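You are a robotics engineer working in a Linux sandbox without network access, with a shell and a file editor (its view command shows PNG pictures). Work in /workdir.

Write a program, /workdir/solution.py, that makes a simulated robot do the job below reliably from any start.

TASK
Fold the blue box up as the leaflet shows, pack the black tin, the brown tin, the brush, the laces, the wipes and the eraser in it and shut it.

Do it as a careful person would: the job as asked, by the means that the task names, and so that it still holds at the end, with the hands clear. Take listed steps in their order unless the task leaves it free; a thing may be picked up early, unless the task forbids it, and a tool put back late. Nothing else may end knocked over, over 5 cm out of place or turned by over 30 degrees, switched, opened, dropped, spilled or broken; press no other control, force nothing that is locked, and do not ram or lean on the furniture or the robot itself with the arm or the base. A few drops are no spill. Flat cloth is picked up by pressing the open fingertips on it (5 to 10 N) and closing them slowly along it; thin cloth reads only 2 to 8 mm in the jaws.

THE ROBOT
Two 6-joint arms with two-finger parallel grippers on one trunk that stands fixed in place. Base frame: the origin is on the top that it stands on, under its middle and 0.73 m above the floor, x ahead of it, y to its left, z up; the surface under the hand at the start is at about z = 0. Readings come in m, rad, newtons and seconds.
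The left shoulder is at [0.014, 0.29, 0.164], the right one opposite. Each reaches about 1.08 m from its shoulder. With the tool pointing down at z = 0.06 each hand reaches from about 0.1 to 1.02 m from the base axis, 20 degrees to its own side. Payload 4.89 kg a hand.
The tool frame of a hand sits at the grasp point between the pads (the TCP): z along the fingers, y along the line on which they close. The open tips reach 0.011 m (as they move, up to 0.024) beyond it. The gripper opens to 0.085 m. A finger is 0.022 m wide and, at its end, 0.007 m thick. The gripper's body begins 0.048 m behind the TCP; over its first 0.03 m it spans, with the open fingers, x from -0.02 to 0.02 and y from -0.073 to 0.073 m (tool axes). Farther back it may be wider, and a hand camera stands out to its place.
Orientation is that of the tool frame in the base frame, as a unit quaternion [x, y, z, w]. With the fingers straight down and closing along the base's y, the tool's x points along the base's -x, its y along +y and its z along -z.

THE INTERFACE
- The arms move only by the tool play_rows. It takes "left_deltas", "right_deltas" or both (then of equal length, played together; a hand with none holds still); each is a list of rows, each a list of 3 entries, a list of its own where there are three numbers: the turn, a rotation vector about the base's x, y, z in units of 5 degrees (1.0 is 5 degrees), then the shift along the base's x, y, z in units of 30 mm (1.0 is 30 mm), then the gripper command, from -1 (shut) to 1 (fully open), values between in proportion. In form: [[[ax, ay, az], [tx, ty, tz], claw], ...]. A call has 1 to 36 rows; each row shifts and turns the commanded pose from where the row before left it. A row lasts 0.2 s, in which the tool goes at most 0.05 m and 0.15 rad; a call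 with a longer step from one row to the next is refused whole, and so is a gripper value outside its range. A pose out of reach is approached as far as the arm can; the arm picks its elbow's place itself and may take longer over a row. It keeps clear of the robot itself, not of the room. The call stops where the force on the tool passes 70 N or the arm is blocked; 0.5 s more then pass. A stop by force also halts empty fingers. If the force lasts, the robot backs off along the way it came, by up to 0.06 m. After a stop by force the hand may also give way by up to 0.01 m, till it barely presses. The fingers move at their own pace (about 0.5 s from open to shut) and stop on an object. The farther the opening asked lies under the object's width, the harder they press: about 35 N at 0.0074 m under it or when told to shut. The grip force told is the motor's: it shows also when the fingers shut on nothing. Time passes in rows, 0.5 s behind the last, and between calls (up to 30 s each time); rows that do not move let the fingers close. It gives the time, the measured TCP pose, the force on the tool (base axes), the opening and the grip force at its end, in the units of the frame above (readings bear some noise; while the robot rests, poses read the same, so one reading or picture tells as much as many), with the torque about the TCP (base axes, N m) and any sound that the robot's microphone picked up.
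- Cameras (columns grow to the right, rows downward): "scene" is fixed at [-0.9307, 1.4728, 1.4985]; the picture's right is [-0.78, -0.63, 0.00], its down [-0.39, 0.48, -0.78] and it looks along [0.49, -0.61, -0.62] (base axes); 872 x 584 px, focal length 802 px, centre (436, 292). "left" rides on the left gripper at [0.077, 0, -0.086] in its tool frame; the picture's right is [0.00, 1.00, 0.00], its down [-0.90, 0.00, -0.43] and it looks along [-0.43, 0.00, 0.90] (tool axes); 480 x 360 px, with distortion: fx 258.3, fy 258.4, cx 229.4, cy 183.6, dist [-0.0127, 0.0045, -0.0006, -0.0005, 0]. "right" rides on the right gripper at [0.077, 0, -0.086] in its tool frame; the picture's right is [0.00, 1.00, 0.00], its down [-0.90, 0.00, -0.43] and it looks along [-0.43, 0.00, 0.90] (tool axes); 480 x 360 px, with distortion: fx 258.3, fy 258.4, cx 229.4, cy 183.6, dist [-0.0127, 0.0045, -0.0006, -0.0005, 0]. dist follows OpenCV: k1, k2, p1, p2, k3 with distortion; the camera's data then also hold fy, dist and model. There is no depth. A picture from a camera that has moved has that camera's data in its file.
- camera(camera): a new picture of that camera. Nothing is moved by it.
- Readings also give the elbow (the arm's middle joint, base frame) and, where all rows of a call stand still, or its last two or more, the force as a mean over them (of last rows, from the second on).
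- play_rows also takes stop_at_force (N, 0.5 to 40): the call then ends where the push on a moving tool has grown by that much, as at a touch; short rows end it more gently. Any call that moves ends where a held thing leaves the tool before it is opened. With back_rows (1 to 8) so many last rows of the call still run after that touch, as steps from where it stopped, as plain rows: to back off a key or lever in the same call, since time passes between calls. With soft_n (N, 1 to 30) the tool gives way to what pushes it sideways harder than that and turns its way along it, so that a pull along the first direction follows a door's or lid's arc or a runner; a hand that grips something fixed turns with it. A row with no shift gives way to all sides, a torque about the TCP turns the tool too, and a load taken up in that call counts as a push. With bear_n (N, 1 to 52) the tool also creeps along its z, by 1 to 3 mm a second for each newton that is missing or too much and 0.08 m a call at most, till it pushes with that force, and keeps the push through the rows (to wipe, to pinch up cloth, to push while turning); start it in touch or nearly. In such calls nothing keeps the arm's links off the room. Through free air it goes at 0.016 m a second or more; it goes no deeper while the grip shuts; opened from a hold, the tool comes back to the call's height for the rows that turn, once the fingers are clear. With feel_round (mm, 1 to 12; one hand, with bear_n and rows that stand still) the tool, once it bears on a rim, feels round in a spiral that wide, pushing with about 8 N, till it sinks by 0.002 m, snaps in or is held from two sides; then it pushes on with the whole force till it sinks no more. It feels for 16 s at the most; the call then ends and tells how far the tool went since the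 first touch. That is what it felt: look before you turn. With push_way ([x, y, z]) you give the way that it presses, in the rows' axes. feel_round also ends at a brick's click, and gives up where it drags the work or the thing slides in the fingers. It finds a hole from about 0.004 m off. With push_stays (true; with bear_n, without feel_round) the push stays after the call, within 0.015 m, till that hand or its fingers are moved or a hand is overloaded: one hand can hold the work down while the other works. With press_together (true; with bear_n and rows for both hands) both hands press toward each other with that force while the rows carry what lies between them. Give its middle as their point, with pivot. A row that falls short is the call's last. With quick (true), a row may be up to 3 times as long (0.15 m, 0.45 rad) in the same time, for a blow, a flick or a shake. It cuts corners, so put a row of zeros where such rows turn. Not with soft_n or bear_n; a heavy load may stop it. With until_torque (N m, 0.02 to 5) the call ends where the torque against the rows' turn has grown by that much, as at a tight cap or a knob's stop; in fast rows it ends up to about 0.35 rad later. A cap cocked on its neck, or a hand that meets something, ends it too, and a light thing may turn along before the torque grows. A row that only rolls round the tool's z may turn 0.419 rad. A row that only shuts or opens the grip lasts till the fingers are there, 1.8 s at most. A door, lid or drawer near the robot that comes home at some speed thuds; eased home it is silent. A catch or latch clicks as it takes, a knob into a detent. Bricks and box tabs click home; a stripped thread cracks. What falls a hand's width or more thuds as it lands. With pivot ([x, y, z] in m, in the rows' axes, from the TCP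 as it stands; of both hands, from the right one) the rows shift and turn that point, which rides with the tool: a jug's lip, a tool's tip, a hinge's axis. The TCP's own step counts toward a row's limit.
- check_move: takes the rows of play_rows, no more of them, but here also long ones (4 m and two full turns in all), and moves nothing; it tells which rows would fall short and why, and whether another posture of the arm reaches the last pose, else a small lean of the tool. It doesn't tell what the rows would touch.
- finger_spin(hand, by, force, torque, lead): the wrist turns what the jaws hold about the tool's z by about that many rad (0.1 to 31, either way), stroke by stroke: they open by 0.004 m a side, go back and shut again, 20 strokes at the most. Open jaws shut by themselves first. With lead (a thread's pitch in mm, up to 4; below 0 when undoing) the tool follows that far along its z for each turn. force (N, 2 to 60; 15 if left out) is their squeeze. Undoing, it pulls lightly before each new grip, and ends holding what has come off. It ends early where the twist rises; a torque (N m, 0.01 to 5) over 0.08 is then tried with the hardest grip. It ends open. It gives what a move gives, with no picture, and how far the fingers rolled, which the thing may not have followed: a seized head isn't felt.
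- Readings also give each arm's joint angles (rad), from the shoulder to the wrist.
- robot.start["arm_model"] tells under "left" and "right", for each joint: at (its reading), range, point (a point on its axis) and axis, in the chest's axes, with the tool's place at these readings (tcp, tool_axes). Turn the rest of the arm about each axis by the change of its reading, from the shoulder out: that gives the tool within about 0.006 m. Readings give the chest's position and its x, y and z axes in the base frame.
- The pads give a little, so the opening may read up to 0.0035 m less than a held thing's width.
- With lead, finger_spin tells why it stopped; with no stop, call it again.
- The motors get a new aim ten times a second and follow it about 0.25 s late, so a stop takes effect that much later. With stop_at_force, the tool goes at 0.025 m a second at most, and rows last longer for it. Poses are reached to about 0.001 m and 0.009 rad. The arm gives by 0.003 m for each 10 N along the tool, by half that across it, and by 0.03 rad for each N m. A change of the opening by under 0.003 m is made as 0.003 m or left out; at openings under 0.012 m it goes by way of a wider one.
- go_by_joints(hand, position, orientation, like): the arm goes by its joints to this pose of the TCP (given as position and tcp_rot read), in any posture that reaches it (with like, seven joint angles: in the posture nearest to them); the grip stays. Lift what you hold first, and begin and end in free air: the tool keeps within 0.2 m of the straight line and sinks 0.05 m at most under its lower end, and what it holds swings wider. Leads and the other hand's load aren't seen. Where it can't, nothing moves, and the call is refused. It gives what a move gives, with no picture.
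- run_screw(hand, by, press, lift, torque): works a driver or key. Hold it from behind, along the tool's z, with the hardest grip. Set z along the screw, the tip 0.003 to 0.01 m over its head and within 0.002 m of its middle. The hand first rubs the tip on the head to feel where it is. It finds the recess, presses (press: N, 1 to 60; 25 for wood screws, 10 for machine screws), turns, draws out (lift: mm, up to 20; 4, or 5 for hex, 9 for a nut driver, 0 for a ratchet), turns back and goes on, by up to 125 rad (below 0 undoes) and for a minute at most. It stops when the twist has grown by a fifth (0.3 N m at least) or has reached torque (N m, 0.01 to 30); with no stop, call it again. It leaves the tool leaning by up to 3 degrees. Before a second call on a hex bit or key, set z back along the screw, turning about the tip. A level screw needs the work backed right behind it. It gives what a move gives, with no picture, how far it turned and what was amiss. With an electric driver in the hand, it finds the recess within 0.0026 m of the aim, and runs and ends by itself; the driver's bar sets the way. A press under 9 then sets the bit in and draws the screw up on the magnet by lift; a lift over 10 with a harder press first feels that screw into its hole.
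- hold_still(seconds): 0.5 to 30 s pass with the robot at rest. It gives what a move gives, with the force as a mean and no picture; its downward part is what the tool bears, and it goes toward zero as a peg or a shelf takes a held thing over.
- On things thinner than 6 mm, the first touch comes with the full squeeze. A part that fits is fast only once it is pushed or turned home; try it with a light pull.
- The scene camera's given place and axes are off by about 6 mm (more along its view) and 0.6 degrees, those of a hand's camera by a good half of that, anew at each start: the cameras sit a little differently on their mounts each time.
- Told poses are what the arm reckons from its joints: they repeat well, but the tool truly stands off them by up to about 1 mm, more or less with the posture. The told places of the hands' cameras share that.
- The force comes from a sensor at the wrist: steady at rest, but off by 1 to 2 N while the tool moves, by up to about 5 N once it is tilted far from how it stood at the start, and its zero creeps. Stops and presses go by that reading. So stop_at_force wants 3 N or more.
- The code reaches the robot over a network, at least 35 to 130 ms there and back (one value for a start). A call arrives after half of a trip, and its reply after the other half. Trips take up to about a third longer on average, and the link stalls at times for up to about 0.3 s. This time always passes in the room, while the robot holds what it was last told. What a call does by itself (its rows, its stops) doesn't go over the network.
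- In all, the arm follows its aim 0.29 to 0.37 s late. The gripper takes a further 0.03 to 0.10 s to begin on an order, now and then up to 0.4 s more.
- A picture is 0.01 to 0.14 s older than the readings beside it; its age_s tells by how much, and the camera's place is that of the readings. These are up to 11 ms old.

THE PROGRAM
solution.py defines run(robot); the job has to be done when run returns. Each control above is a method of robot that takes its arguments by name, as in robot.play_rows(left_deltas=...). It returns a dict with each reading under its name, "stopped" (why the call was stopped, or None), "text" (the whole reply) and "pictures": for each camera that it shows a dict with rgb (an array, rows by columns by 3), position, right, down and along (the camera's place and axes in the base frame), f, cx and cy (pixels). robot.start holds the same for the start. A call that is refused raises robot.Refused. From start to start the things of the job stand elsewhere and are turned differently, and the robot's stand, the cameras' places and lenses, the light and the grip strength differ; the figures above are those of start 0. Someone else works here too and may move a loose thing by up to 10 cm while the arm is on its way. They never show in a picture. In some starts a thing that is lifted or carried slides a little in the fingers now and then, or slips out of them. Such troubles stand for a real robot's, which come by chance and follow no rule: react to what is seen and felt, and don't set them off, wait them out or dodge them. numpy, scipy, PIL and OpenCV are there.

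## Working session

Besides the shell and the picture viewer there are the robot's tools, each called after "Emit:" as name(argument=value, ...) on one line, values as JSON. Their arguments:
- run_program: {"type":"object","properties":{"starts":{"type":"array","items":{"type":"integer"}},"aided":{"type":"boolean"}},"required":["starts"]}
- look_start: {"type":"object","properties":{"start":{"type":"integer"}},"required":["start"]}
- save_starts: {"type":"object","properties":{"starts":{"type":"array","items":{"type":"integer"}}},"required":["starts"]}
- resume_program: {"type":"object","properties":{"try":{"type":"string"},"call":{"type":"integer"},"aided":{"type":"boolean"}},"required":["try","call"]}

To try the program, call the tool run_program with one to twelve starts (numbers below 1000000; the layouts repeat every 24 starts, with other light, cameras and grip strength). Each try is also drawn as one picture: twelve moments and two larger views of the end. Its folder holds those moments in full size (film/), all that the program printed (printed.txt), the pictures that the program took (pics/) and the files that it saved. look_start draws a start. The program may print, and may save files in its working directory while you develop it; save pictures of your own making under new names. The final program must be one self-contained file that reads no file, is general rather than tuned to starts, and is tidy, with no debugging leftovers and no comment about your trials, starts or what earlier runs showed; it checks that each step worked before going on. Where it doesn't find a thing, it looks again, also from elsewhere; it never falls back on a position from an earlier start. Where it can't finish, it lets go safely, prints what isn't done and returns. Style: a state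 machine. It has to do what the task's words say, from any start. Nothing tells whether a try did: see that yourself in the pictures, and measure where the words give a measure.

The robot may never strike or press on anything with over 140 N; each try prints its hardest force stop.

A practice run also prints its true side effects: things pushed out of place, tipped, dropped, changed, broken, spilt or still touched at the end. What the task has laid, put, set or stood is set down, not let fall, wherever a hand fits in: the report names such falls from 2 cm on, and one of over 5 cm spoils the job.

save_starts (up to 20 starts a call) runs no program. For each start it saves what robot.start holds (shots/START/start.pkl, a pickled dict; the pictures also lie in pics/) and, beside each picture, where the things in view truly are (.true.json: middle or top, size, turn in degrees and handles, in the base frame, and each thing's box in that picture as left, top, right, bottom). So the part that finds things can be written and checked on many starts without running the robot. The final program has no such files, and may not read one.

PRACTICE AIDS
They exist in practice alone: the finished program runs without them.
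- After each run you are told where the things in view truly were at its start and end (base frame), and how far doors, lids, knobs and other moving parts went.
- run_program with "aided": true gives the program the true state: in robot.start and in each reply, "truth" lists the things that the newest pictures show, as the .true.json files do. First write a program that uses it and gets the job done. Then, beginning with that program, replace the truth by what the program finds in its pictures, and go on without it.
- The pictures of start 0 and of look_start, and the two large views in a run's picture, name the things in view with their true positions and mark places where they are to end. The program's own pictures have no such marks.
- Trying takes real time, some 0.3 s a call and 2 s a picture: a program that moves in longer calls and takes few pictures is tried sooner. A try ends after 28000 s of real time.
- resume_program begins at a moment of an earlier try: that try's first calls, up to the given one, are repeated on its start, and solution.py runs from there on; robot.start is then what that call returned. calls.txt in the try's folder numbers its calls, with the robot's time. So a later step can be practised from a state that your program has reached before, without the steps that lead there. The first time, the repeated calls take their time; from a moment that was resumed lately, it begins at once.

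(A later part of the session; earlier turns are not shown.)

Emit:
run_program(starts=[100,101,102,103,104,105,106,107,108,109,110,111])

```text
start 100: the program ran to its end; ended at 1324 s after 703 calls; force stops 0; side effects: none; picture: runs/079_start100/film.png
truly, at the start (base frame, m): blue box middle [0.128, 0.231, 0.002], turned 14.0 degrees; black tin middle [0.181, -0.053, 0.011], turned -160.0 degrees; brown tin middle [0.355, 0.066, 0.011], turned -156.0 degrees; brush middle [0.09, -0.074, 0.012], turned -78.0 degrees; laces middle [0.026, -0.193, 0.009], turned -35.0 degrees; wipes middle [0.279, -0.067, 0.01], turned -164.0 degrees; eraser middle [0.193, -0.154, 0.009], turned -116.0 degrees; leaflet middle [0.451, 0.359, 0.133], turned -83.0 degrees; finished boot middle [0.637, -0.36, 0.045], turned -82.0 degrees
truly, at the end (base frame, m): blue box wall top middle [0.219, -0.173, 0.055], turned to 89.4 degrees (shut 90.0, open 0.0); blue box front wall middle [0.219, -0.177, 0.028], turned to 89.5 degrees (shut 90.0, open 0.0); blue box inner wall middle [0.219, -0.169, 0.029], turned to 89.9 degrees (shut 90.0, open 0.0); blue box lid flap middle [0.219, -0.165, 0.03], turned to 86.5 degrees (shut 90.0, open 0.0); leaflet middle [0.451, 0.359, 0.133], turned -83.0 degrees; blue box lid middle [0.22, -0.083, 0.053], turned to 93.2 degrees (shut 90.0, open 0.0); blue box right lid wing middle [0.321, -0.086, 0.033], turned to 92.8 degrees (shut 90.0, open 0.0); blue box right side middle [0.326, -0.09, 0.028], turned to 90.0 degrees (shut 90.0, open 0.0); blue box left lid wing middle [0.118, -0.085, 0.033], turned to 92.1 degrees (shut 90.0, open 0.0); blue box left side middle [0.113, -0.089, 0.028], turned to 89.5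 degrees (shut 90.0, open 0.0); blue box back wall middle [0.22, -0.002, 0.028], turned to 87.7 degrees (shut 90.0, open 0.0); finished boot middle [0.637, -0.36, 0.045], turned -82.0 degrees
truly, parts that move: blue box right front ear turns from 90 (shut) to 0 (open) degrees: -0 at the start, -0.5 to 143.5 on the way, 89.6 at the end; blue box right side turns from 90 (shut) to 0 (open) degrees: 0 at the start, 0 to 134.4 on the way, 90 at the end; blue box inner wall turns from 90 (shut) to 0 (open) degrees: -0 at the start, -0 to 126.9 on the way, 89.9 at the end; blue box front wall turns from 90 (shut) to 0 (open) degrees: -0 at the start, -0.1 to 90.5 on the way, 89.5 at the end; blue box wall top turns from 90 (shut) to 0 (open) degrees: -0 at the start, -2.6 to 95 on the way, 89.4 at the end; blue box left front ear turns from 90 (shut) to 0 (open) degrees: -0 at the start, -1.4 to 149.1 on the way, 89.6 at the end; blue box left side turns from 90 (shut) to 0 (open) degrees: 0 at the start, 0 to 135 on the way, 89.5 at the end; blue box back wall turns from 90 (shut) to 0 (open) degrees: -0 at the start, -0.2 to 87.7 on the way, 87.7 at the end
The box is folded, packed and shut.

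start 101: the program ran to its end; ended at 1259 s after 691 calls; force stops 0; side effects: none; picture: runs/079_start101/film.png
truly, at the start (base frame, m): blue box middle [0.155, 0.188, 0.002], turned 5.0 degrees; black tin middle [0.051, -0.129, 0.011], turned 94.0 degrees; brown tin middle [0.149, -0.15, 0.011], turned -151.0 degrees; brush middle [0.329, -0.116, 0.012], turned -80.0 degrees; laces middle [0.167, -0.266, 0.009], turned 16.0 degrees; wipes middle [0.053, -0.261, 0.01], turned 86.0 degrees; eraser middle [0.385, -0.269, 0.009], turned -48.0 degrees; finished boot middle [0.637, -0.46, 0.045], turned -82.0 degrees; leaflet middle [0.539, 0.161, 0.133], turned -95.0 degrees; blue box right front ear middle [0.297, 0.087, 0.002], turned to -0.0 degrees (shut 90.0, open 0.0)
truly, at the end (base frame, m): blue box wall top middle [0.219, -0.174, 0.055], turned to 89.5 degrees (shut 90.0, open 0.0); blue box front wall middle [0.219, -0.177, 0.028], turned to 89.5 degrees (shut 90.0, open 0.0); blue box inner wall middle [0.219, -0.17, 0.029], turned to 89.8 degrees (shut 90.0, open 0.0); blue box lid flap middle [0.219, -0.166, 0.029], turned to 86.4 degrees (shut 90.0, open 0.0); blue box lid middle [0.219, -0.083, 0.053], turned to 93.3 degrees (shut 90.0, open 0.0); blue box right lid wing middle [0.32, -0.087, 0.032], turned to 92.9 degrees (shut 90.0, open 0.0); blue box right side middle [0.326, -0.091, 0.028], turned to 89.7 degrees (shut 90.0, open 0.0); blue box left lid wing middle [0.118, -0.086, 0.032], turned to 93.2 degrees (shut 90.0, open 0.0); blue box left side middle [0.113, -0.09, 0.028], turned to 89.5 degrees (shut 90.0, open 0.0); leaflet middle [0.539, 0.161, 0.133], turned -95.0 degrees; blue box back wall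 middle [0.219, -0.003, 0.028], turned to 87.7 degrees (shut 90.0, open 0.0); finished boot middle [0.637, -0.46, 0.045], turned -82.0 degrees
truly, parts that move: blue box right front ear turns from 90 (shut) to 0 (open) degrees: -0 at the start, -2.3 to 145.3 on the way, 89.6 at the end; blue box right side turns from 90 (shut) to 0 (open) degrees: 0 at the start, 0 to 135.5 on the way, 89.7 at the end; blue box right back ear turns from 90 (shut) to 0 (open) degrees: 0 at the start, -2.2 to 150.5 on the way, 89.5 at the end; blue box inner wall turns from 90 (shut) to 0 (open) degrees: -0 at the start, -0 to 127 on the way, 89.8 at the end; blue box wall top turns from 90 (shut) to 0 (open) degrees: -0 at the start, -2.7 to 95 on the way, 89.5 at the end; blue box front wall turns from 90 (shut) to 0 (open) degrees: -0 at the start, -0.1 to 90.5 on the way, 89.5 at the end; blue box left side turns from 90 (shut) to 0 (open) degrees: 0 at the start, 0 to 134.3 on the way, 89.5 at the end; blue box left front ear turns from 90 (shut) to 0 (open) degrees: -0 at the start, -0.2 to 147.6 on the way, 89.6 at the end
The box is folded, packed and shut.

start 102: the program ran to its end; ended at 2089 s after 1045 calls; force stops 5, the hardest at 99 N; side effects: kit box lid is still touched; picture: runs/079_start102/film.png
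truly, at the start (base frame, m): blue box middle [0.156, 0.175, 0.002], turned -1.0 degrees; black tin middle [0.035, -0.136, 0.011], turned -90.0 degrees; blue box inside top [0.156, 0.177, 0.003], turned -1.0 degrees; brown tin middle [0.24, -0.32, 0.011], turned -28.0 degrees; brush middle [0.126, -0.299, 0.012], turned -20.0 degrees; wipes middle [0.175, -0.162, 0.01], turned -161.0 degrees; eraser middle [0.269, -0.21, 0.009], turned 75.0 degrees; leaflet middle [0.434, 0.273, 0.133], turned -85.0 degrees; leaflet middle [0.644, -0.88, 0.133], turned -90.0 degrees; blue box right back ear middle [0.291, 0.284, 0.002], turned to 0.0 degrees (shut 90.0, open 0.0)
truly, at the end (base frame, m): blue box middle [0.22, -0.098, 0.002], turned 3.0 degrees; black tin middle [0.14, -0.055, 0.014], turned -75.0 degrees; blue box inside top [0.22, -0.096, 0.003], turned 3.0 degrees; brown tin middle [0.26, -0.134, 0.014], turned 53.0 degrees; brush middle [0.178, -0.144, 0.015], turned -158.0 degrees; laces middle [0.247, -0.06, 0.012], turned 91.0 degrees; wipes middle [0.202, -0.047, 0.013], turned -89.0 degrees; eraser middle [0.298, -0.054, 0.012], turned 93.0 degrees; blue box lid flap middle [0.22, -0.095, 0.188], turned to 59.0 degrees (shut 90.0, open 0.0); blue box lid middle [0.217, -0.031, 0.119], turned to 57.5 degrees (shut 90.0, open 0.0); blue box wall top middle [0.224, -0.181, 0.055], turned to 87.8 degrees (shut 90.0, open 0.0); blue box front wall middle [0.224, -0.185, 0.028], turned to 89.5 degrees (shut 90.0, open 0.0); blue box inner wall middle [0.224, -0.178, 0.029], turned to 91.4 degrees (shut 90.0, open 0.0); blue box right lid wing middle [0.318, -0.045, 0.111], turned to 93.5 degrees (shut 90.0, open 0.0); blue box left lid wing middle [0.117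, -0.055, 0.111], turned to 94.0 degrees (shut 90.0, open 0.0); blue box right side middle [0.326, -0.093, 0.028], turned to 90.1 degrees (shut 90.0, open 0.0)
truly, parts that move: blue box right back ear turns from 90 (shut) to 0 (open) degrees: 0 at the start, 0 to 150.5 on the way, 89.2 at the end; blue box right side turns from 90 (shut) to 0 (open) degrees: 0 at the start, 0 to 134.1 on the way, 90.1 at the end; blue box right front ear turns from 90 (shut) to 0 (open) degrees: -0 at the start, -0.1 to 145.5 on the way, 89.6 at the end; blue box inner wall turns from 90 (shut) to 0 (open) degrees: -0 at the start, -0 to 127.2 on the way, 91.4 at the end; blue box wall top turns from 90 (shut) to 0 (open) degrees: -0 at the start, -2.5 to 95 on the way, 87.8 at the end; blue box front wall turns from 90 (shut) to 0 (open) degrees: -0 at the start, -0.1 to 90.6 on the way, 89.5 at the end; blue box left side turns from 90 (shut) to 0 (open) degrees: 0 at the start, 0 to 135.8 on the way, 91.3 at the end; blue box left front ear turns from 90 (shut) to 0 (open) degrees: -0 at the start, -2.6 to 147.7 on the way, 89.6 at the end
park (brush): a pose was out of reach
fold (lid): stopped in row 4 (right hand): the force on the tool passed its limit at 78 N (the readings are from after the stop); the commanded pose is now the measured one
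check (lid): the fold has not stayed
fold (lid): stopped in row 4 (left hand): the force on the tool passed its limit at 89 N (the readings are from after the stop); the commanded pose is now the measured one
fold (lid): stopped in row 5 (left hand): the force on the tool passed its limit at 88 N (the readings are from after the stop); the commanded pose is now the measured one
fold (lid): stopped in row 5 (left hand): the force on the tool passed its limit at 99 N (the readings are from after the stop); the commanded pose is now the measured one
fold (lid): the box seems to have moved
fold (lid): stopped in row 5 (left hand): the force on the tool passed its limit at 96 N (the readings are from after the stop); the commanded pose is now the measured one
Not done: lid

start 103: the program ran to its end; ended at 1307 s after 699 calls; force stops 0; side effects: none; picture: runs/079_start103/film.png
truly, at the start (base frame, m): blue box middle [0.094, 0.224, 0.002], turned 1.0 degrees; black tin middle [0.036, -0.098, 0.011], turned -100.0 degrees; blue box inside top [0.094, 0.226, 0.003], turned 1.0 degrees; brown tin middle [0.141, -0.071, 0.011], turned 85.0 degrees; brush middle [0.252, -0.245, 0.012], turned 23.0 degrees; wipes middle [0.233, -0.025, 0.01], turned -105.0 degrees; eraser middle [0.044, -0.2, 0.009], turned 0.0 degrees; finished boot middle [0.637, -0.36, 0.045], turned -82.0 degrees; leaflet middle [0.481, 0.305, 0.133], turned -90.0 degrees; blue box right front ear middle [0.229, 0.114, 0.002], turned to -0.0 degrees (shut 90.0, open 0.0); blue box right side middle [0.227, 0.227, 0.002], turned to 0.0 degrees (shut 90.0, open 0.0); blue box right back ear middle [0.225, 0.339, 0.002], turned to 0.0 degrees (shut 90.0, open 0.0)
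truly, at the end (base frame, m): blue box wall top middle [0.219, -0.174, 0.055], turned to 88.2 degrees (shut 90.0, open 0.0); blue box front wall middle [0.219, -0.177, 0.028], turned to 89.5 degrees (shut 90.0, open 0.0); blue box inner wall middle [0.219, -0.17, 0.029], turned to 91.5 degrees (shut 90.0, open 0.0); blue box lid flap middle [0.219, -0.166, 0.029], turned to 85.9 degrees (shut 90.0, open 0.0); leaflet middle [0.481, 0.305, 0.133], turned -90.0 degrees; blue box lid middle [0.219, -0.083, 0.053], turned to 93.4 degrees (shut 90.0, open 0.0); blue box right lid wing middle [0.32, -0.087, 0.032], turned to 94.0 degrees (shut 90.0, open 0.0); blue box right side middle [0.326, -0.091, 0.028], turned to 89.5 degrees (shut 90.0, open 0.0); blue box left lid wing middle [0.118, -0.086, 0.032], turned to 92.2 degrees (shut 90.0, open 0.0); blue box left side middle [0.113, -0.091, 0.028], turned to 89.5 degrees (shut 90.0, open 0.0); blue box back wall middle [0.219, -0.003, 0.028], turned to 87.7 degrees (shut 90.0, open 0.0); finished boot middle [0.637, -0.36, 0.045], turned -82.0 degrees
truly, parts that move: blue box right front ear turns from 90 (shut) to 0 (open) degrees: -0 at the start, -2.7 to 145.4 on the way, 89.6 at the end; blue box right side turns from 90 (shut) to 0 (open) degrees: 0 at the start, 0 to 135.8 on the way, 89.5 at the end; blue box right back ear turns from 90 (shut) to 0 (open) degrees: 0 at the start, -2.6 to 151.8 on the way, 89.5 at the end; blue box inner wall turns from 90 (shut) to 0 (open) degrees: -0 at the start, -0 to 127.6 on the way, 91.5 at the end; blue box front wall turns from 90 (shut) to 0 (open) degrees: -0 at the start, -0.1 to 91.1 on the way, 89.5 at the end; blue box wall top turns from 90 (shut) to 0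 (open) degrees: -0 at the start, -2.6 to 95 on the way, 88.2 at the end; blue box left front ear turns from 90 (shut) to 0 (open) degrees: -0 at the start, -0.1 to 148.9 on the way, 89.6 at the end; blue box left side turns from 90 (shut) to 0 (open) degrees: 0 at the start, 0 to 133.6 on the way, 89.5 at the end
The box is folded, packed and shut.

start 104: the program ran to its end; ended at 1448 s after 771 calls; force stops 0; side effects: none; picture: runs/079_start104/film.png
truly, at the start (base frame, m): blue box middle [0.084, 0.159, 0.002], turned 4.0 degrees; black tin middle [0.221, -0.139, 0.011], turned 114.0 degrees; brush middle [0.083, -0.211, 0.012], turned 13.0 degrees; laces middle [0.34, -0.191, 0.009], turned -39.0 degrees; wipes middle [0.252, -0.251, 0.01], turned 65.0 degrees; eraser middle [0.171, -0.342, 0.009], turned -129.0 degrees; leaflet middle [0.523, 0.189, 0.133], turned -79.0 degrees; leaflet middle [0.644, -0.88, 0.133], turned -90.0 degrees; finished boot middle [0.637, -0.46, 0.045], turned -82.0 degrees
truly, at the end (base frame, m): blue box wall top middle [0.219, -0.175, 0.055], turned to 88.7 degrees (shut 90.0, open 0.0); blue box front wall middle [0.219, -0.178, 0.028], turned to 89.5 degrees (shut 90.0, open 0.0); blue box inner wall middle [0.219, -0.171, 0.029], turned to 90.9 degrees (shut 90.0, open 0.0); blue box lid flap middle [0.219, -0.167, 0.03], turned to 86.3 degrees (shut 90.0, open 0.0); blue box lid middle [0.219, -0.084, 0.054], turned to 93.0 degrees (shut 90.0, open 0.0); blue box right lid wing middle [0.32, -0.088, 0.033], turned to 92.8 degrees (shut 90.0, open 0.0); blue box right side middle [0.326, -0.092, 0.028], turned to 89.7 degrees (shut 90.0, open 0.0); blue box left lid wing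 middle [0.118, -0.088, 0.033], turned to 92.4 degrees (shut 90.0, open 0.0); blue box left side middle [0.113, -0.092, 0.028], turned to 89.5 degrees (shut 90.0, open 0.0); leaflet middle [0.523, 0.189, 0.133], turned -79.0 degrees; blue box back wall middle [0.219, -0.004, 0.028], turned to 87.7 degrees (shut 90.0, open 0.0); finished boot middle [0.637, -0.46, 0.045], turned -82.0 degrees
truly, parts that move: blue box right side turns from 90 (shut) to 0 (open) degrees: 0 at the start, 0 to 134.7 on the way, 89.7 at the end; blue box right back ear turns from 90 (shut) to 0 (open) degrees: 0 at the start, -0.9 to 149.3 on the way, 89.5 at the end; blue box inner wall turns from 90 (shut) to 0 (open) degrees: -0 at the start, -0 to 126.7 on the way, 90.9 at the end; blue box right front ear turns from 90 (shut) to 0 (open) degrees: -0 at the start, -0.9 to 147.4 on the way, 89.6 at the end; blue box wall top turns from 90 (shut) to 0 (open) degrees: -0 at the start, -2.6 to 95 on the way, 88.7 at the end; blue box front wall turns from 90 (shut) to 0 (open) degrees: -0 at the start, -0.1 to 90.6 on the way, 89.5 at the end; blue box back wall turns from 90 (shut) to 0 (open) degrees: -0 at the start, -0.3 to 87.7 on the way, 87.7 at the end; blue box left side turns from 90 (shut) to 0 (open) degrees: 0 at the start, 0 to 135.1 on the way, 89.5 at the end
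park (wipes): stopped in row 6 (right hand): the force on the tool changed by as much as was asked; the commanded pose now lies on the row's line, as far along as the tool got
The box is folded, packed and shut.

start 105: the program ran to its end; ended at 1376 s after 731 calls; force stops 0; side effects: none; picture: runs/079_start105/film.png
truly, at the start (base frame, m): blue box middle [0.104, 0.196, 0.002], turned -17.0 degrees; black tin middle [0.115, -0.241, 0.011], turned -121.0 degrees; brown tin middle [0.369, -0.205, 0.011], turned -139.0 degrees; brush middle [0.162, -0.128, 0.012], turned 14.0 degrees; laces middle [0.238, -0.05, 0.009], turned 141.0 degrees; eraser middle [0.255, -0.207, 0.009], turned 85.0 degrees; finished boot middle [0.637, -0.36, 0.045], turned -82.0 degrees; leaflet middle [0.502, 0.264, 0.133], turned -92.0 degrees; leaflet middle [0.644, -0.78, 0.133], turned -90.0 degrees
truly, at the end (base frame, m): blue box wall top middle [0.219, -0.173, 0.055], turned to 89.2 degrees (shut 90.0, open 0.0); blue box front wall middle [0.219, -0.177, 0.028], turned to 89.5 degrees (shut 90.0, open 0.0); blue box inner wall middle [0.219, -0.17, 0.029], turned to 90.1 degrees (shut 90.0, open 0.0); blue box lid flap middle [0.219, -0.165, 0.03], turned to 86.7 degrees (shut 90.0, open 0.0); blue box lid middle [0.219, -0.083, 0.054], turned to 93.0 degrees (shut 90.0, open 0.0); blue box right lid wing middle [0.32, -0.086, 0.033], turned to 92.3 degrees (shut 90.0, open 0.0); blue box right side middle [0.325, -0.09, 0.028], turned to 90.1 degrees (shut 90.0, open 0.0); leaflet middle [0.502, 0.264, 0.133], turned -92.0 degrees; blue box left lid wing middle [0.118, -0.086, 0.033], turned to 92.3 degrees (shut 90.0, open 0.0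); blue box left side middle [0.112, -0.09, 0.028], turned to 89.5 degrees (shut 90.0, open 0.0); blue box back wall middle [0.219, -0.002, 0.028], turned to 87.6 degrees (shut 90.0, open 0.0); finished boot middle [0.637, -0.36, 0.045], turned -82.0 degrees
truly, parts that move: blue box right back ear turns from 90 (shut) to 0 (open) degrees: 0 at the start, -0.4 to 152.9 on the way, 89.5 at the end; blue box right side turns from 90 (shut) to 0 (open) degrees: 0 at the start, 0 to 134.4 on the way, 90.1 at the end; blue box right front ear turns from 90 (shut) to 0 (open) degrees: -0 at the start, -0.4 to 144.1 on the way, 89.6 at the end; blue box front wall turns from 90 (shut) to 0 (open) degrees: -0 at the start, -0.1 to 90.5 on the way, 89.5 at the end; blue box wall top turns from 90 (shut) to 0 (open) degrees: -0 at the start, -0 to 95 on the way, 89.2 at the end; blue box inner wall turns from 90 (shut) to 0 (open) degrees: -0 at the start, -0 to 126 on the way, 90.1 at the end; blue box back wall turns from 90 (shut) to 0 (open) degrees: -0 at the start, -0.3 to 87.6 on the way, 87.6 at the end; blue box left side turns from 90 (shut) to 0 (open) degrees: 0 at the start, 0 to 134.7 on the way, 89.5 at the end
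pack (black tin): it is not in the fingers
The box is folded, packed and shut.

start 106: the program ran to its end; ended at 1364 s after 734 calls; force stops 0; side effects: none; picture: runs/079_start106/film.png
truly, at the start (base frame, m): blue box middle [0.161, 0.227, 0.002], turned -23.0 degrees; black tin middle [0.096, -0.03, 0.011], turned -118.0 degrees; brown tin middle [0.286, -0.197, 0.011], turned 37.0 degrees; brush middle [0.087, -0.136, 0.012], turned -178.0 degrees; laces middle [0.223, -0.051, 0.009], turned 98.0 degrees; wipes middle [0.192, -0.148, 0.01], turned 36.0 degrees; eraser middle [0.406, -0.102, 0.009], turned 126.0 degrees; leaflet middle [0.493, 0.163, 0.133], turned -88.0 degrees; finished boot middle [0.637, -0.36, 0.045], turned -82.0 degrees; blue box right back ear middle [0.328, 0.279, 0.002], turned to 0.0 degrees (shut 90.0, open 0.0); blue box right side middle [0.284, 0.175, 0.002], turned to 0.0 degrees (shut 90.0, open 0.0); blue box right lid wing middle [0.362, 0.386, 0.002], turned to 0.0 degrees (shut 90.0, open 0.0)
truly, at the end (base frame, m): blue box wall top middle [0.218, -0.174, 0.055], turned to 88.2 degrees (shut 90.0, open 0.0); blue box front wall middle [0.218, -0.178, 0.028], turned to 89.5 degrees (shut 90.0, open 0.0); blue box inner wall middle [0.218, -0.171, 0.029], turned to 91.5 degrees (shut 90.0, open 0.0); blue box lid flap middle [0.218, -0.166, 0.029], turned to 85.9 degrees (shut 90.0, open 0.0); blue box lid middle [0.219, -0.084, 0.053], turned to 93.3 degrees (shut 90.0, open 0.0); blue box right lid wing middle [0.319, -0.087, 0.032], turned to 93.7 degrees (shut 90.0, open 0.0); blue box right side middle [0.325, -0.091, 0.028], turned to 89.5 degrees (shut 90.0, open 0.0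); leaflet middle [0.493, 0.163, 0.133], turned -88.0 degrees; blue box left lid wing middle [0.117, -0.087, 0.032], turned to 92.3 degrees (shut 90.0, open 0.0); blue box left side middle [0.112, -0.091, 0.028], turned to 89.5 degrees (shut 90.0, open 0.0); blue box back wall middle [0.219, -0.003, 0.028], turned to 87.7 degrees (shut 90.0, open 0.0); finished boot middle [0.637, -0.36, 0.045], turned -82.0 degrees
truly, parts that move: blue box right back ear turns from 90 (shut) to 0 (open) degrees: 0 at the start, -2.4 to 150.7 on the way, 89.5 at the end; blue box right side turns from 90 (shut) to 0 (open) degrees: 0 at the start, 0 to 135.6 on the way, 89.5 at the end; blue box right lid wing turns from 90 (shut) to 0 (open) degrees: 0 at the start, 0 to 158.6 on the way, 93.7 at the end; blue box right front ear turns from 90 (shut) to 0 (open) degrees: -0 at the start, -2.4 to 145.4 on the way, 89.6 at the end; blue box front wall turns from 90 (shut) to 0 (open) degrees: -0 at the start, -0.1 to 90.6 on the way, 89.5 at the end; blue box wall top turns from 90 (shut) to 0 (open) degrees: -0 at the start, -2.6 to 95 on the way, 88.2 at the end; blue box inner wall turns from 90 (shut) to 0 (open) degrees: -0 at the start, -0 to 127.2 on the way, 91.5 at the end; blue box left front ear turns from 90 (shut) to 0 (open) degrees: -0 at the start, -0.2 to 151.2 on the way, 89.6 at the end
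The box is folded, packed and shut.

start 107: the program ran to its end; ended at 1359 s after 711 calls; force stops 0; side effects: none; picture: runs/079_start107/film.png
truly, at the start (base frame, m): blue box middle [0.175, 0.167, 0.002], turned 20.0 degrees; black tin middle [0.406, -0.26, 0.011], turned -58.0 degrees; brown tin middle [0.202, -0.092, 0.011], turned 23.0 degrees; brush middle [0.044, -0.134, 0.012], turned -67.0 degrees; laces middle [0.313, -0.072, 0.009], turned -48.0 degrees; wipes middle [0.212, -0.297, 0.01], turned -91.0 degrees; eraser middle [0.305, -0.168, 0.009], turned 135.0 degrees; leaflet middle [0.579, 0.094, 0.133], turned -77.0 degrees; finished boot middle [0.637, -0.46, 0.045], turned -82.0 degrees; blue box right front ear middle [0.338, 0.106, 0.002], turned to -0.0 degrees (shut 90.0, open 0.0); blue box inner wall middle [0.233, 0.004, 0.002], turned to -0.0 degrees (shut 90.0, open 0.0); blue box front wall middle [0.213, 0.06, 0.002], turned to -0.0 degrees (shut 90.0, open 0.0); blue box right back ear middle [0.261, 0.318, 0.002], turned to 0.0 degrees (shut 90.0, open 0.0)
truly, at the end (base frame, m): blue box wall top middle [0.22, -0.174, 0.055], turned to 88.1 degrees (shut 90.0, open 0.0); blue box front wall middle [0.22, -0.177, 0.028], turned to 89.5 degrees (shut 90.0, open 0.0); blue box inner wall middle [0.22, -0.17, 0.029], turned to 91.7 degrees (shut 90.0, open 0.0); blue box lid flap middle [0.22, -0.166, 0.03], turned to 85.9 degrees (shut 90.0, open 0.0); blue box lid middle [0.22, -0.083, 0.053], turned to 93.2 degrees (shut 90.0, open 0.0); blue box right lid wing middle [0.321, -0.086, 0.033], turned to 94.1 degrees (shut 90.0, open 0.0); blue box right side middle [0.327, -0.09, 0.028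], turned to 89.5 degrees (shut 90.0, open 0.0); blue box left lid wing middle [0.119, -0.087, 0.033], turned to 93.0 degrees (shut 90.0, open 0.0); blue box left side middle [0.113, -0.091, 0.028], turned to 89.4 degrees (shut 90.0, open 0.0); blue box back wall middle [0.22, -0.003, 0.028], turned to 87.7 degrees (shut 90.0, open 0.0); leaflet middle [0.579, 0.094, 0.133], turned -77.0 degrees; finished boot middle [0.637, -0.46, 0.045], turned -82.0 degrees
truly, parts that move: blue box right front ear turns from 90 (shut) to 0 (open) degrees: -0 at the start, -0.9 to 144.3 on the way, 89.6 at the end; blue box inner wall turns from 90 (shut) to 0 (open) degrees: -0 at the start, -0 to 127.4 on the way, 91.7 at the end; blue box front wall turns from 90 (shut) to 0 (open) degrees: -0 at the start, -0 to 92.1 on the way, 89.5 at the end; blue box right back ear turns from 90 (shut) to 0 (open) degrees: 0 at the start, -0.8 to 152.1 on the way, 89.5 at the end; blue box right side turns from 90 (shut) to 0 (open) degrees: 0 at the start, 0 to 134.7 on the way, 89.5 at the end; blue box wall top turns from 90 (shut) to 0 (open) degrees: -0 at the start, -2.6 to 95 on the way, 88.1 at the end; blue box left front ear turns from 90 (shut) to 0 (open) degrees: -0 at the start, -0.9 to 149 on the way, 89.6 at the end; blue box left side turns from 90 (shut) to 0 (open) degrees: 0 at the start, 0 to 134.7 on the way, 89.4 at the end
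park (brush): it seems to have moved
The box is folded, packed and shut.

start 108: the program ran to its end; ended at 1462 s after 782 calls; force stops 0; side effects: none; picture: runs/079_start108/film.png
truly, at the start (base frame, m): blue box middle [0.153, 0.222, 0.002], turned 10.0 degrees; black tin middle [0.191, -0.249, 0.011], turned 104.0 degrees; brown tin middle [0.222, -0.036, 0.011], turned 23.0 degrees; laces middle [0.094, -0.055, 0.009], turned -126.0 degrees; eraser middle [0.181, -0.148, 0.009], turned -83.0 degrees; leaflet middle [0.573, 0.177, 0.133], turned -73.0 degrees; finished boot middle [0.637, -0.41, 0.045], turned -82.0 degrees; blue box right side middle [0.284, 0.245, 0.002], turned to 0.0 degrees (shut 90.0, open 0.0); blue box right front ear middle [0.303, 0.134, 0.002], turned to -0.0 degrees (shut 90.0, open 0.0); blue box right back ear middle [0.264, 0.356, 0.002], turned to 0.0 degrees (shut 90.0, open 0.0)
truly, at the end (base frame, m): blue box wall top middle [0.219, -0.173, 0.055], turned to 87.4 degrees (shut 90.0, open 0.0); blue box front wall middle [0.219, -0.177, 0.028], turned to 89.5 degrees (shut 90.0, open 0.0); blue box inner wall middle [0.219, -0.17, 0.029], turned to 92.3 degrees (shut 90.0, open 0.0); blue box lid flap middle [0.219, -0.165, 0.029], turned to 85.8 degrees (shut 90.0, open 0.0); blue box lid middle [0.219, -0.083, 0.053], turned to 93.4 degrees (shut 90.0, open 0.0); blue box right lid wing middle [0.32, -0.085, 0.032], turned to 93.3 degrees (shut 90.0, open 0.0); blue box right side middle [0.325, -0.089, 0.028], turned to 89.6 degrees (shut 90.0, open 0.0); blue box left lid wing middle [0.118, -0.086, 0.032], turned to 92.2 degrees (shut 90.0, open 0.0); blue box left side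 middle [0.112, -0.09, 0.028], turned to 89.5 degrees (shut 90.0, open 0.0); blue box back wall middle [0.218, -0.002, 0.028], turned to 87.7 degrees (shut 90.0, open 0.0); leaflet middle [0.573, 0.177, 0.133], turned -73.0 degrees; finished boot middle [0.637, -0.41, 0.045], turned -82.0 degrees
truly, parts that move: blue box right side turns from 90 (shut) to 0 (open) degrees: 0 at the start, 0 to 135.5 on the way, 89.6 at the end; blue box right front ear turns from 90 (shut) to 0 (open) degrees: -0 at the start, -2.2 to 144.4 on the way, 89.6 at the end; blue box right back ear turns from 90 (shut) to 0 (open) degrees: 0 at the start, -2.2 to 150.3 on the way, 89.5 at the end; blue box inner wall turns from 90 (shut) to 0 (open) degrees: -0 at the start, -0 to 128.5 on the way, 92.3 at the end; blue box wall top turns from 90 (shut) to 0 (open) degrees: -0 at the start, -2.6 to 95 on the way, 87.4 at the end; blue box front wall turns from 90 (shut) to 0 (open) degrees: -0 at the start, -0.1 to 91.2 on the way, 89.5 at the end; blue box left front ear turns from 90 (shut) to 0 (open) degrees: -0 at the start, -0.8 to 150.1 on the way, 89.6 at the end; blue box left side turns from 90 (shut) to 0 (open) degrees: 0 at the start, 0 to 134.6 on the way, 89.5 at the end
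park (eraser): something lies under it
pack (laces): stopped in row 17 (right hand): the held thing left the tool; the commanded pose is now the measured one
The box is folded, packed and shut.

start 109: the program ran to its end; ended at 1284 s after 701 calls; force stops 0; side effects: none; picture: runs/079_start109/film.png
truly, at the start (base frame, m): blue box middle [0.109, 0.219, 0.002], turned 10.0 degrees; black tin middle [0.07, -0.13, 0.011], turned -118.0 degrees; brown tin middle [0.305, 0.028, 0.011], turned -52.0 degrees; brush middle [0.255, -0.123, 0.012], turned -11.0 degrees; wipes middle [0.158, -0.072, 0.01], turned 84.0 degrees; eraser middle [0.396, -0.029, 0.009], turned 93.0 degrees; leaflet middle [0.508, 0.243, 0.133], turned -100.0 degrees; blue box right side middle [0.24, 0.242, 0.002], turned to 0.0 degrees (shut 90.0, open 0.0); blue box right front ear middle [0.26, 0.131, 0.002], turned to -0.0 degrees (shut 90.0, open 0.0); blue box right back ear middle [0.22, 0.353, 0.002], turned to 0.0 degrees (shut 90.0, open 0.0); finished boot middle [0.637, -0.36, 0.045], turned -82.0 degrees
truly, at the end (base frame, m): blue box wall top middle [0.218, -0.174, 0.055], turned to 88.6 degrees (shut 90.0, open 0.0); blue box front wall middle [0.218, -0.177, 0.028], turned to 89.5 degrees (shut 90.0, open 0.0); blue box inner wall middle [0.218, -0.17, 0.029], turned to 90.7 degrees (shut 90.0, open 0.0); blue box lid flap middle [0.218, -0.165, 0.029], turned to 86.3 degrees (shut 90.0, open 0.0); blue box lid middle [0.218, -0.083, 0.053], turned to 93.4 degrees (shut 90.0, open 0.0); blue box right lid wing middle [0.319, -0.086, 0.032], turned to 92.3 degrees (shut 90.0, open 0.0); blue box right side middle [0.325, -0.09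, 0.028], turned to 89.5 degrees (shut 90.0, open 0.0); leaflet middle [0.508, 0.243, 0.133], turned -100.0 degrees; blue box left lid wing middle [0.117, -0.086, 0.032], turned to 91.8 degrees (shut 90.0, open 0.0); blue box left side middle [0.111, -0.09, 0.028], turned to 89.5 degrees (shut 90.0, open 0.0); blue box back wall middle [0.218, -0.002, 0.028], turned to 87.7 degrees (shut 90.0, open 0.0); finished boot middle [0.637, -0.36, 0.045], turned -82.0 degrees
truly, parts that move: blue box right side turns from 90 (shut) to 0 (open) degrees: 0 at the start, 0 to 135 on the way, 89.5 at the end; blue box right front ear turns from 90 (shut) to 0 (open) degrees: -0 at the start, -1.3 to 142.6 on the way, 89.6 at the end; blue box right back ear turns from 90 (shut) to 0 (open) degrees: 0 at the start, -1.3 to 152.4 on the way, 89.5 at the end; blue box inner wall turns from 90 (shut) to 0 (open) degrees: -0 at the start, -0 to 126.1 on the way, 90.7 at the end; blue box front wall turns from 90 (shut) to 0 (open) degrees: -0 at the start, -0.1 to 90.5 on the way, 89.5 at the end; blue box wall top turns from 90 (shut) to 0 (open) degrees: -0 at the start, -1.3 to 95 on the way, 88.6 at the end; blue box left front ear turns from 90 (shut) to 0 (open) degrees: -0 at the start, -0.9 to 148.7 on the way, 89.6 at the end; blue box left side turns from 90 (shut) to 0 (open) degrees: 0 at the start, 0 to 134.7 on the way, 89.5 at the end
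The box is folded, packed and shut.

start 110: the program ran to its end; ended at 1417 s after 761 calls; force stops 0; side effects: none; picture: runs/079_start110/film.png
truly, at the start (base frame, m): blue box middle [0.1, 0.232, 0.002], turned -10.0 degrees; black tin middle [0.258, -0.093, 0.011], turned 9.0 degrees; brown tin middle [0.112, -0.114, 0.011], turned 7.0 degrees; brush middle [0.336, 0.052, 0.012], turned 106.0 degrees; wipes middle [0.171, -0.236, 0.01], turned 124.0 degrees; eraser middle [0.078, -0.243, 0.009], turned -144.0 degrees; finished boot middle [0.637, -0.36, 0.045], turned -82.0 degrees; leaflet middle [0.452, 0.366, 0.133], turned -86.0 degrees
truly, at the end (base frame, m): blue box wall top middle [0.22, -0.176, 0.055], turned to 89.3 degrees (shut 90.0, open 0.0); blue box front wall middle [0.22, -0.18, 0.028], turned to 89.5 degrees (shut 90.0, open 0.0); blue box inner wall middle [0.22, -0.173, 0.029], turned to 90.0 degrees (shut 90.0, open 0.0); blue box lid flap middle [0.22, -0.168, 0.03], turned to 86.5 degrees (shut 90.0, open 0.0); leaflet middle [0.452, 0.366, 0.133], turned -86.0 degrees; blue box lid middle [0.219, -0.086, 0.053], turned to 93.2 degrees (shut 90.0, open 0.0); blue box right lid wing middle [0.32, -0.088, 0.033], turned to 92.8 degrees (shut 90.0, open 0.0); blue box right side middle [0.326, -0.092, 0.028], turned to 89.9 degrees (shut 90.0, open 0.0); blue box left lid wing middle [0.119, -0.09, 0.033], turned to 93.1 degrees (shut 90.0, open 0.0); blue box left side middle [0.113, -0.094, 0.028], turned to 89.4 degrees (shut 90.0, open 0.0); blue box back wall middle [0.219, -0.005, 0.028], turned to 87.7 degrees (shut 90.0, open 0.0); finished boot middle [0.637, -0.36, 0.045], turned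 -82.0 degrees
truly, parts that move: blue box right side turns from 90 (shut) to 0 (open) degrees: 0 at the start, 0 to 134.5 on the way, 89.9 at the end; blue box right back ear turns from 90 (shut) to 0 (open) degrees: 0 at the start, -0.6 to 150.4 on the way, 89.5 at the end; blue box right front ear turns from 90 (shut) to 0 (open) degrees: -0 at the start, -0.6 to 143.8 on the way, 89.6 at the end; blue box front wall turns from 90 (shut) to 0 (open) degrees: -0 at the start, -0.1 to 90.5 on the way, 89.5 at the end; blue box wall top turns from 90 (shut) to 0 (open) degrees: -0 at the start, -0 to 95 on the way, 89.3 at the end; blue box inner wall turns from 90 (shut) to 0 (open) degrees: -0 at the start, -0.2 to 125.6 on the way, 90 at the end; blue box left front ear turns from 90 (shut) to 0 (open) degrees: -0 at the start, -1.4 to 150.5 on the way, 89.6 at the end; blue box left side turns from 90 (shut) to 0 (open) degrees: 0 at the start, 0 to 135 on the way, 89.4 at the end
park (brown tin): stopped in row 6 (right hand): the force on the tool changed by as much as was asked; the commanded pose now lies on the row's line, as far along as the tool got
The box is folded, packed and shut.

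start 111: the program ran to its end; ended at 1488 s after 778 calls; force stops 0; side effects: none; picture: runs/079_start111/film.png
truly, at the start (base frame, m): blue box middle [0.206, 0.27, 0.002], turned -4.0 degrees; brown tin middle [0.125, -0.227, 0.011], turned 161.0 degrees; brush middle [0.026, -0.238, 0.012], turned 141.0 degrees; laces middle [0.059, -0.136, 0.009], turned -98.0 degrees; wipes middle [0.241, -0.169, 0.01], turned -127.0 degrees; eraser middle [0.111, -0.022, 0.009], turned -143.0 degrees; leaflet middle [0.467, 0.27, 0.133], turned -90.0 degrees; finished boot middle [0.637, -0.36, 0.045], turned -82.0 degrees; blue box right side middle [0.339, 0.26, 0.002], turned to 0.0 degrees (shut 90.0, open 0.0); blue box right back ear middle [0.347, 0.373, 0.002], turned to 0.0 degrees (shut 90.0, open 0.0)
truly, at the end (base frame, m): blue box wall top middle [0.22, -0.173, 0.055], turned to 87.8 degrees (shut 90.0, open 0.0); blue box front wall middle [0.22, -0.177, 0.028], turned to 89.5 degrees (shut 90.0, open 0.0); blue box inner wall middle [0.22, -0.17, 0.029], turned to 92.0 degrees (shut 90.0, open 0.0); blue box lid flap middle [0.22, -0.165, 0.029], turned to 85.5 degrees (shut 90.0, open 0.0); leaflet middle [0.467, 0.27, 0.133], turned -90.0 degrees; blue box lid middle [0.22, -0.083, 0.053], turned to 93.5 degrees (shut 90.0, open 0.0); blue box right lid wing middle [0.321, -0.085, 0.032], turned to 92.7 degrees (shut 90.0, open 0.0); blue box right side middle [0.326, -0.089, 0.028], turned to 90.4 degrees (shut 90.0, open 0.0); blue box left lid wing middle [0.119, -0.086, 0.032], turned to 92.4 degrees (shut 90.0, open 0.0); blue box left side middle [0.113, -0.09, 0.028], turned to 89.5 degrees (shut 90.0,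 open 0.0); blue box back wall middle [0.219, -0.002, 0.028], turned to 87.7 degrees (shut 90.0, open 0.0); finished boot middle [0.637, -0.36, 0.045], turned -82.0 degrees
truly, parts that move: blue box right side turns from 90 (shut) to 0 (open) degrees: 0 at the start, 0 to 134.4 on the way, 90.4 at the end; blue box right back ear turns from 90 (shut) to 0 (open) degrees: 0 at the start, -0.5 to 148.4 on the way, 89.5 at the end; blue box right front ear turns from 90 (shut) to 0 (open) degrees: -0 at the start, -0.5 to 144.6 on the way, 89.6 at the end; blue box front wall turns from 90 (shut) to 0 (open) degrees: -0 at the start, -0.1 to 90.6 on the way, 89.5 at the end; blue box wall top turns from 90 (shut) to 0 (open) degrees: -0 at the start, -2.6 to 95 on the way, 87.8 at the end; blue box left front ear turns from 90 (shut) to 0 (open) degrees: -0 at the start, -1.1 to 149 on the way, 89.6 at the end; blue box inner wall turns from 90 (shut) to 0 (open) degrees: -0 at the start, -0 to 126.6 on the way, 92 at the end; blue box left side turns from 90 (shut) to 0 (open) degrees: 0 at the start, 0 to 134.8 on the way, 89.5 at the end
park (brown tin): it is out of reach
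The box is folded, packed and shut.
```

```bash
cd /workdir && md5sum solution.py && cat runs/079_start102/printed.txt | tail -40 && wc -l runs/079_start102/calls.txt && ls runs/079_start102 && ls runs/079_start102/pics | tail -30
```

```text
a503abb50548eb075c8b73ab99dbebf8  solution.py
park (brush): a pose was out of reach
fold (lid): stopped in row 4 (right hand): the force on the tool passed its limit at 78 N (the readings are from after the stop); the commanded pose is now the measured one
check (lid): the fold has not stayed
fold (lid): stopped in row 4 (left hand): the force on the tool passed its limit at 89 N (the readings are from after the stop); the commanded pose is now the measured one
fold (lid): stopped in row 5 (left hand): the force on the tool passed its limit at 88 N (the readings are from after the stop); the commanded pose is now the measured one
fold (lid): stopped in row 5 (left hand): the force on the tool passed its limit at 99 N (the readings are from after the stop); the commanded pose is now the measured one
fold (lid): the box seems to have moved
fold (lid): stopped in row 5 (left hand): the force on the tool passed its limit at 96 N (the readings are from after the stop); the commanded pose is now the measured one
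Not done: lid
1045 runs/079_start102/calls.txt
calls.txt
film
film.png
pics
printed.txt
solution.py
870_right.json
870_right.png
875_right.json
875_right.png
876_left.json
876_left.png
908_left.json
908_left.png
913_right.json
913_right.png
918_left.json
918_left.png
923_right.json
923_right.png
928_right.json
928_right.png
929_left.json
929_left.png
961_left.json
961_left.png
966_right.json
966_right.png
971_left.json
971_left.png
976_right.json
976_right.png
982_right.json
982_right.png
983_left.json
983_left.png
```

```bash
cd /workdir && wc -l src/*.py && cat src/g_job.py
```

```text
   297 src/a_rig.py
   173 src/b_things.py
   236 src/c_room.py
   748 src/d_plans.py
   463 src/e_sight.py
   264 src/f_cell.py
   156 src/g_job.py
  2337 total


# ---------------------------------------------------------------------------------------------
# The job.

State = Enum("State", "SURVEY FIND PLAN DECIDE PARK SLIDE FOLD CHECK PACK RECOVER LEAVE GIVE_UP DONE")
TRIES = 7


class Job:
    """The state machine. Each state is the method of its name, and gives the next state."""

    def __init__(self, robot):
        self.cell = Cell(robot)
        self.left = list(STEPS)
        self.course, self.sweep, self.far = {}, None, 0.0
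        self.subject, self.failed = None, None
        self.failures, self.shifts = Counter(), Counter()

    def run(self):
        state = State.SURVEY
        while state is not State.DONE:
            try:
                state = getattr(self, state.name.lower())()
            except (Trouble, self.cell.robot.Refused) as trouble:
                print(f"{state.name.lower()} ({self.subject or 'start'}): {trouble}")
                if isinstance(trouble, NoWay):
                    self.cell.room = self.cell.room.but(barred=(*self.cell.room.barred, *trouble.poses.items()))
                self.failed = state
                self.failures[self.subject] += 1
                self.turn_to(self.subject)
                if state is State.GIVE_UP:
                    return
                state = State.RECOVER if self.failures[self.subject] < TRIES else State.GIVE_UP

    def turn_to(self, subject):
        self.subject = subject
        self.cell.room = self.cell.room.but(retry=self.failures[subject])

    def survey(self):
        self.cell.survey()
        return State.FIND

    def find(self):
        """Look again for the items whose place is not known."""
        self.cell.search([name for name in KINDS if name not in self.cell.room.items])
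        return State.PLAN

    def plan(self):
        room = self.cell.room
        self.course = itinerary(room, self.left)
        self.left = list(self.course)
        self.sweep = Sweep(room, self.course)
        self.far = self.far or table_reach(room)
        return State.DECIDE

    def decide(self):
        if not self.left:
            return State.LEAVE
        self.turn_to(self.left[0])
        room, goal = self.cell.room, self.course[self.subject].place
        if in_the_way(room, self.sweep, self.course):
            return State.PARK
        if room.carton.place.apart(goal) > 0.012 and drags(room.carton, goal):
            return State.SLIDE
        return State.PACK if self.subject in KINDS else State.FOLD

    def park(self):
        """Set an item aside. One that cannot be grasped is pushed to where it can, or its neighbours make room."""
        cell, names = self.cell, in_the_way(self.cell.room, self.sweep, self.course)
        aside = partial(parking, sweep=self.sweep, course=self.course)
        for plan, act, candidates in ((aside, cell.carry, names), (nudging, cell.push, names),
                                      (partial(aside, crowded=names), cell.carry, neighbours(cell.room, names))):
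            for name in candidates:
                self.turn_to(name)
                choice = self.shifts[name] < 2 * TRIES and plan(cell.room, name, self.far)
                if choice:
                    self.shifts[name] += 1
                    act(name, *choice)
                    return State.DECIDE
        self.turn_to(names[0])
        cell.require(cell.room.fallen, "there is no way to set it aside")
        cell.room = cell.room.but(fallen=frozenset())
        return State.DECIDE

    def slide(self):
        cell, goal = self.cell, self.course[self.subject].place
        carton = cell.room.carton
        cell.perform(*choose(cell.room.but(carton=None), drags(carton, goal), carton.place))
        cell.see_box([carton.moved(goal)])
        cell.require(cell.room.carton.place.apart(goal) < 0.012, "the box did not follow")
        return State.DECIDE

    def fold(self):
        room = self.cell.room.without(*(name for name in KINDS if name not in self.left))
        self.cell.perform(*STEPS[self.subject].choice(room, room.carton))
        return State.CHECK

    def check(self):
        self.cell.require(self.is_folded(), "the fold has not stayed")
        return self.done()

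    def is_folded(self):
        """Look whether the fold in hand stands, and note how the box is bent."""
        cell, step = self.cell, STEPS[self.subject]
        shapes, panel = step.outcomes(cell.room.carton), next(iter(step.angles))
        views = cell.see_box(shapes, panel)
        shape = min((shape.moved(cell.room.carton.place) for shape in shapes), key=partial(mismatch, views))
        shape = shape.bent({panel: max(panel_angle(views, shape, panel), 0.0)})
        lack = max(angle - shape.angle(name) for name, angle in step.angles.items())
        if lack < 11 + 2 * min(cell.room.retry, 2) and fit_box(views, shape)[1] > 0.5:
            return True
        cell.note_box(shape)
        return False

    def pack(self):
        cell, name = self.cell, self.subject
        if not is_packed(cell.room, name):
            choice = packing(cell.room, name)
            cell.require(choice, "the hand has no room")
            cell.carry(name, *choice)
        cell.require(is_packed(cell.room, name), "it lies askew")
        return self.done()

    def done(self):
        self.left.remove(self.subject)
        del self.course[self.subject]
        return State.DECIDE

    def recover(self):
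        cell = self.cell
        cell.let_go_all()
        if not self.far:
            return State.SURVEY
        if self.failed is State.FOLD and self.is_folded():
            self.done()
        cell.see_box([cell.room.carton], height=0.4)
        cell.search([name for name in KINDS if name in self.left])
        if cell.room.retry >= TRIES - 2:
            cell.room = cell.room.but(fallen=frozenset())
        return State.PLAN

    def leave(self):
        for hand in "BA":
            self.cell.step_aside(hand, [{other(hand): RESTS[other(hand)][0]}])
        print("The box is folded, packed and shut.")
        return State.DONE

    def give_up(self):
        print("Not done:", ", ".join(self.left) or "taking the hands clear")
        self.cell.let_go_all()
        return State.DONE


def run(robot):
    Job(robot).run()
```

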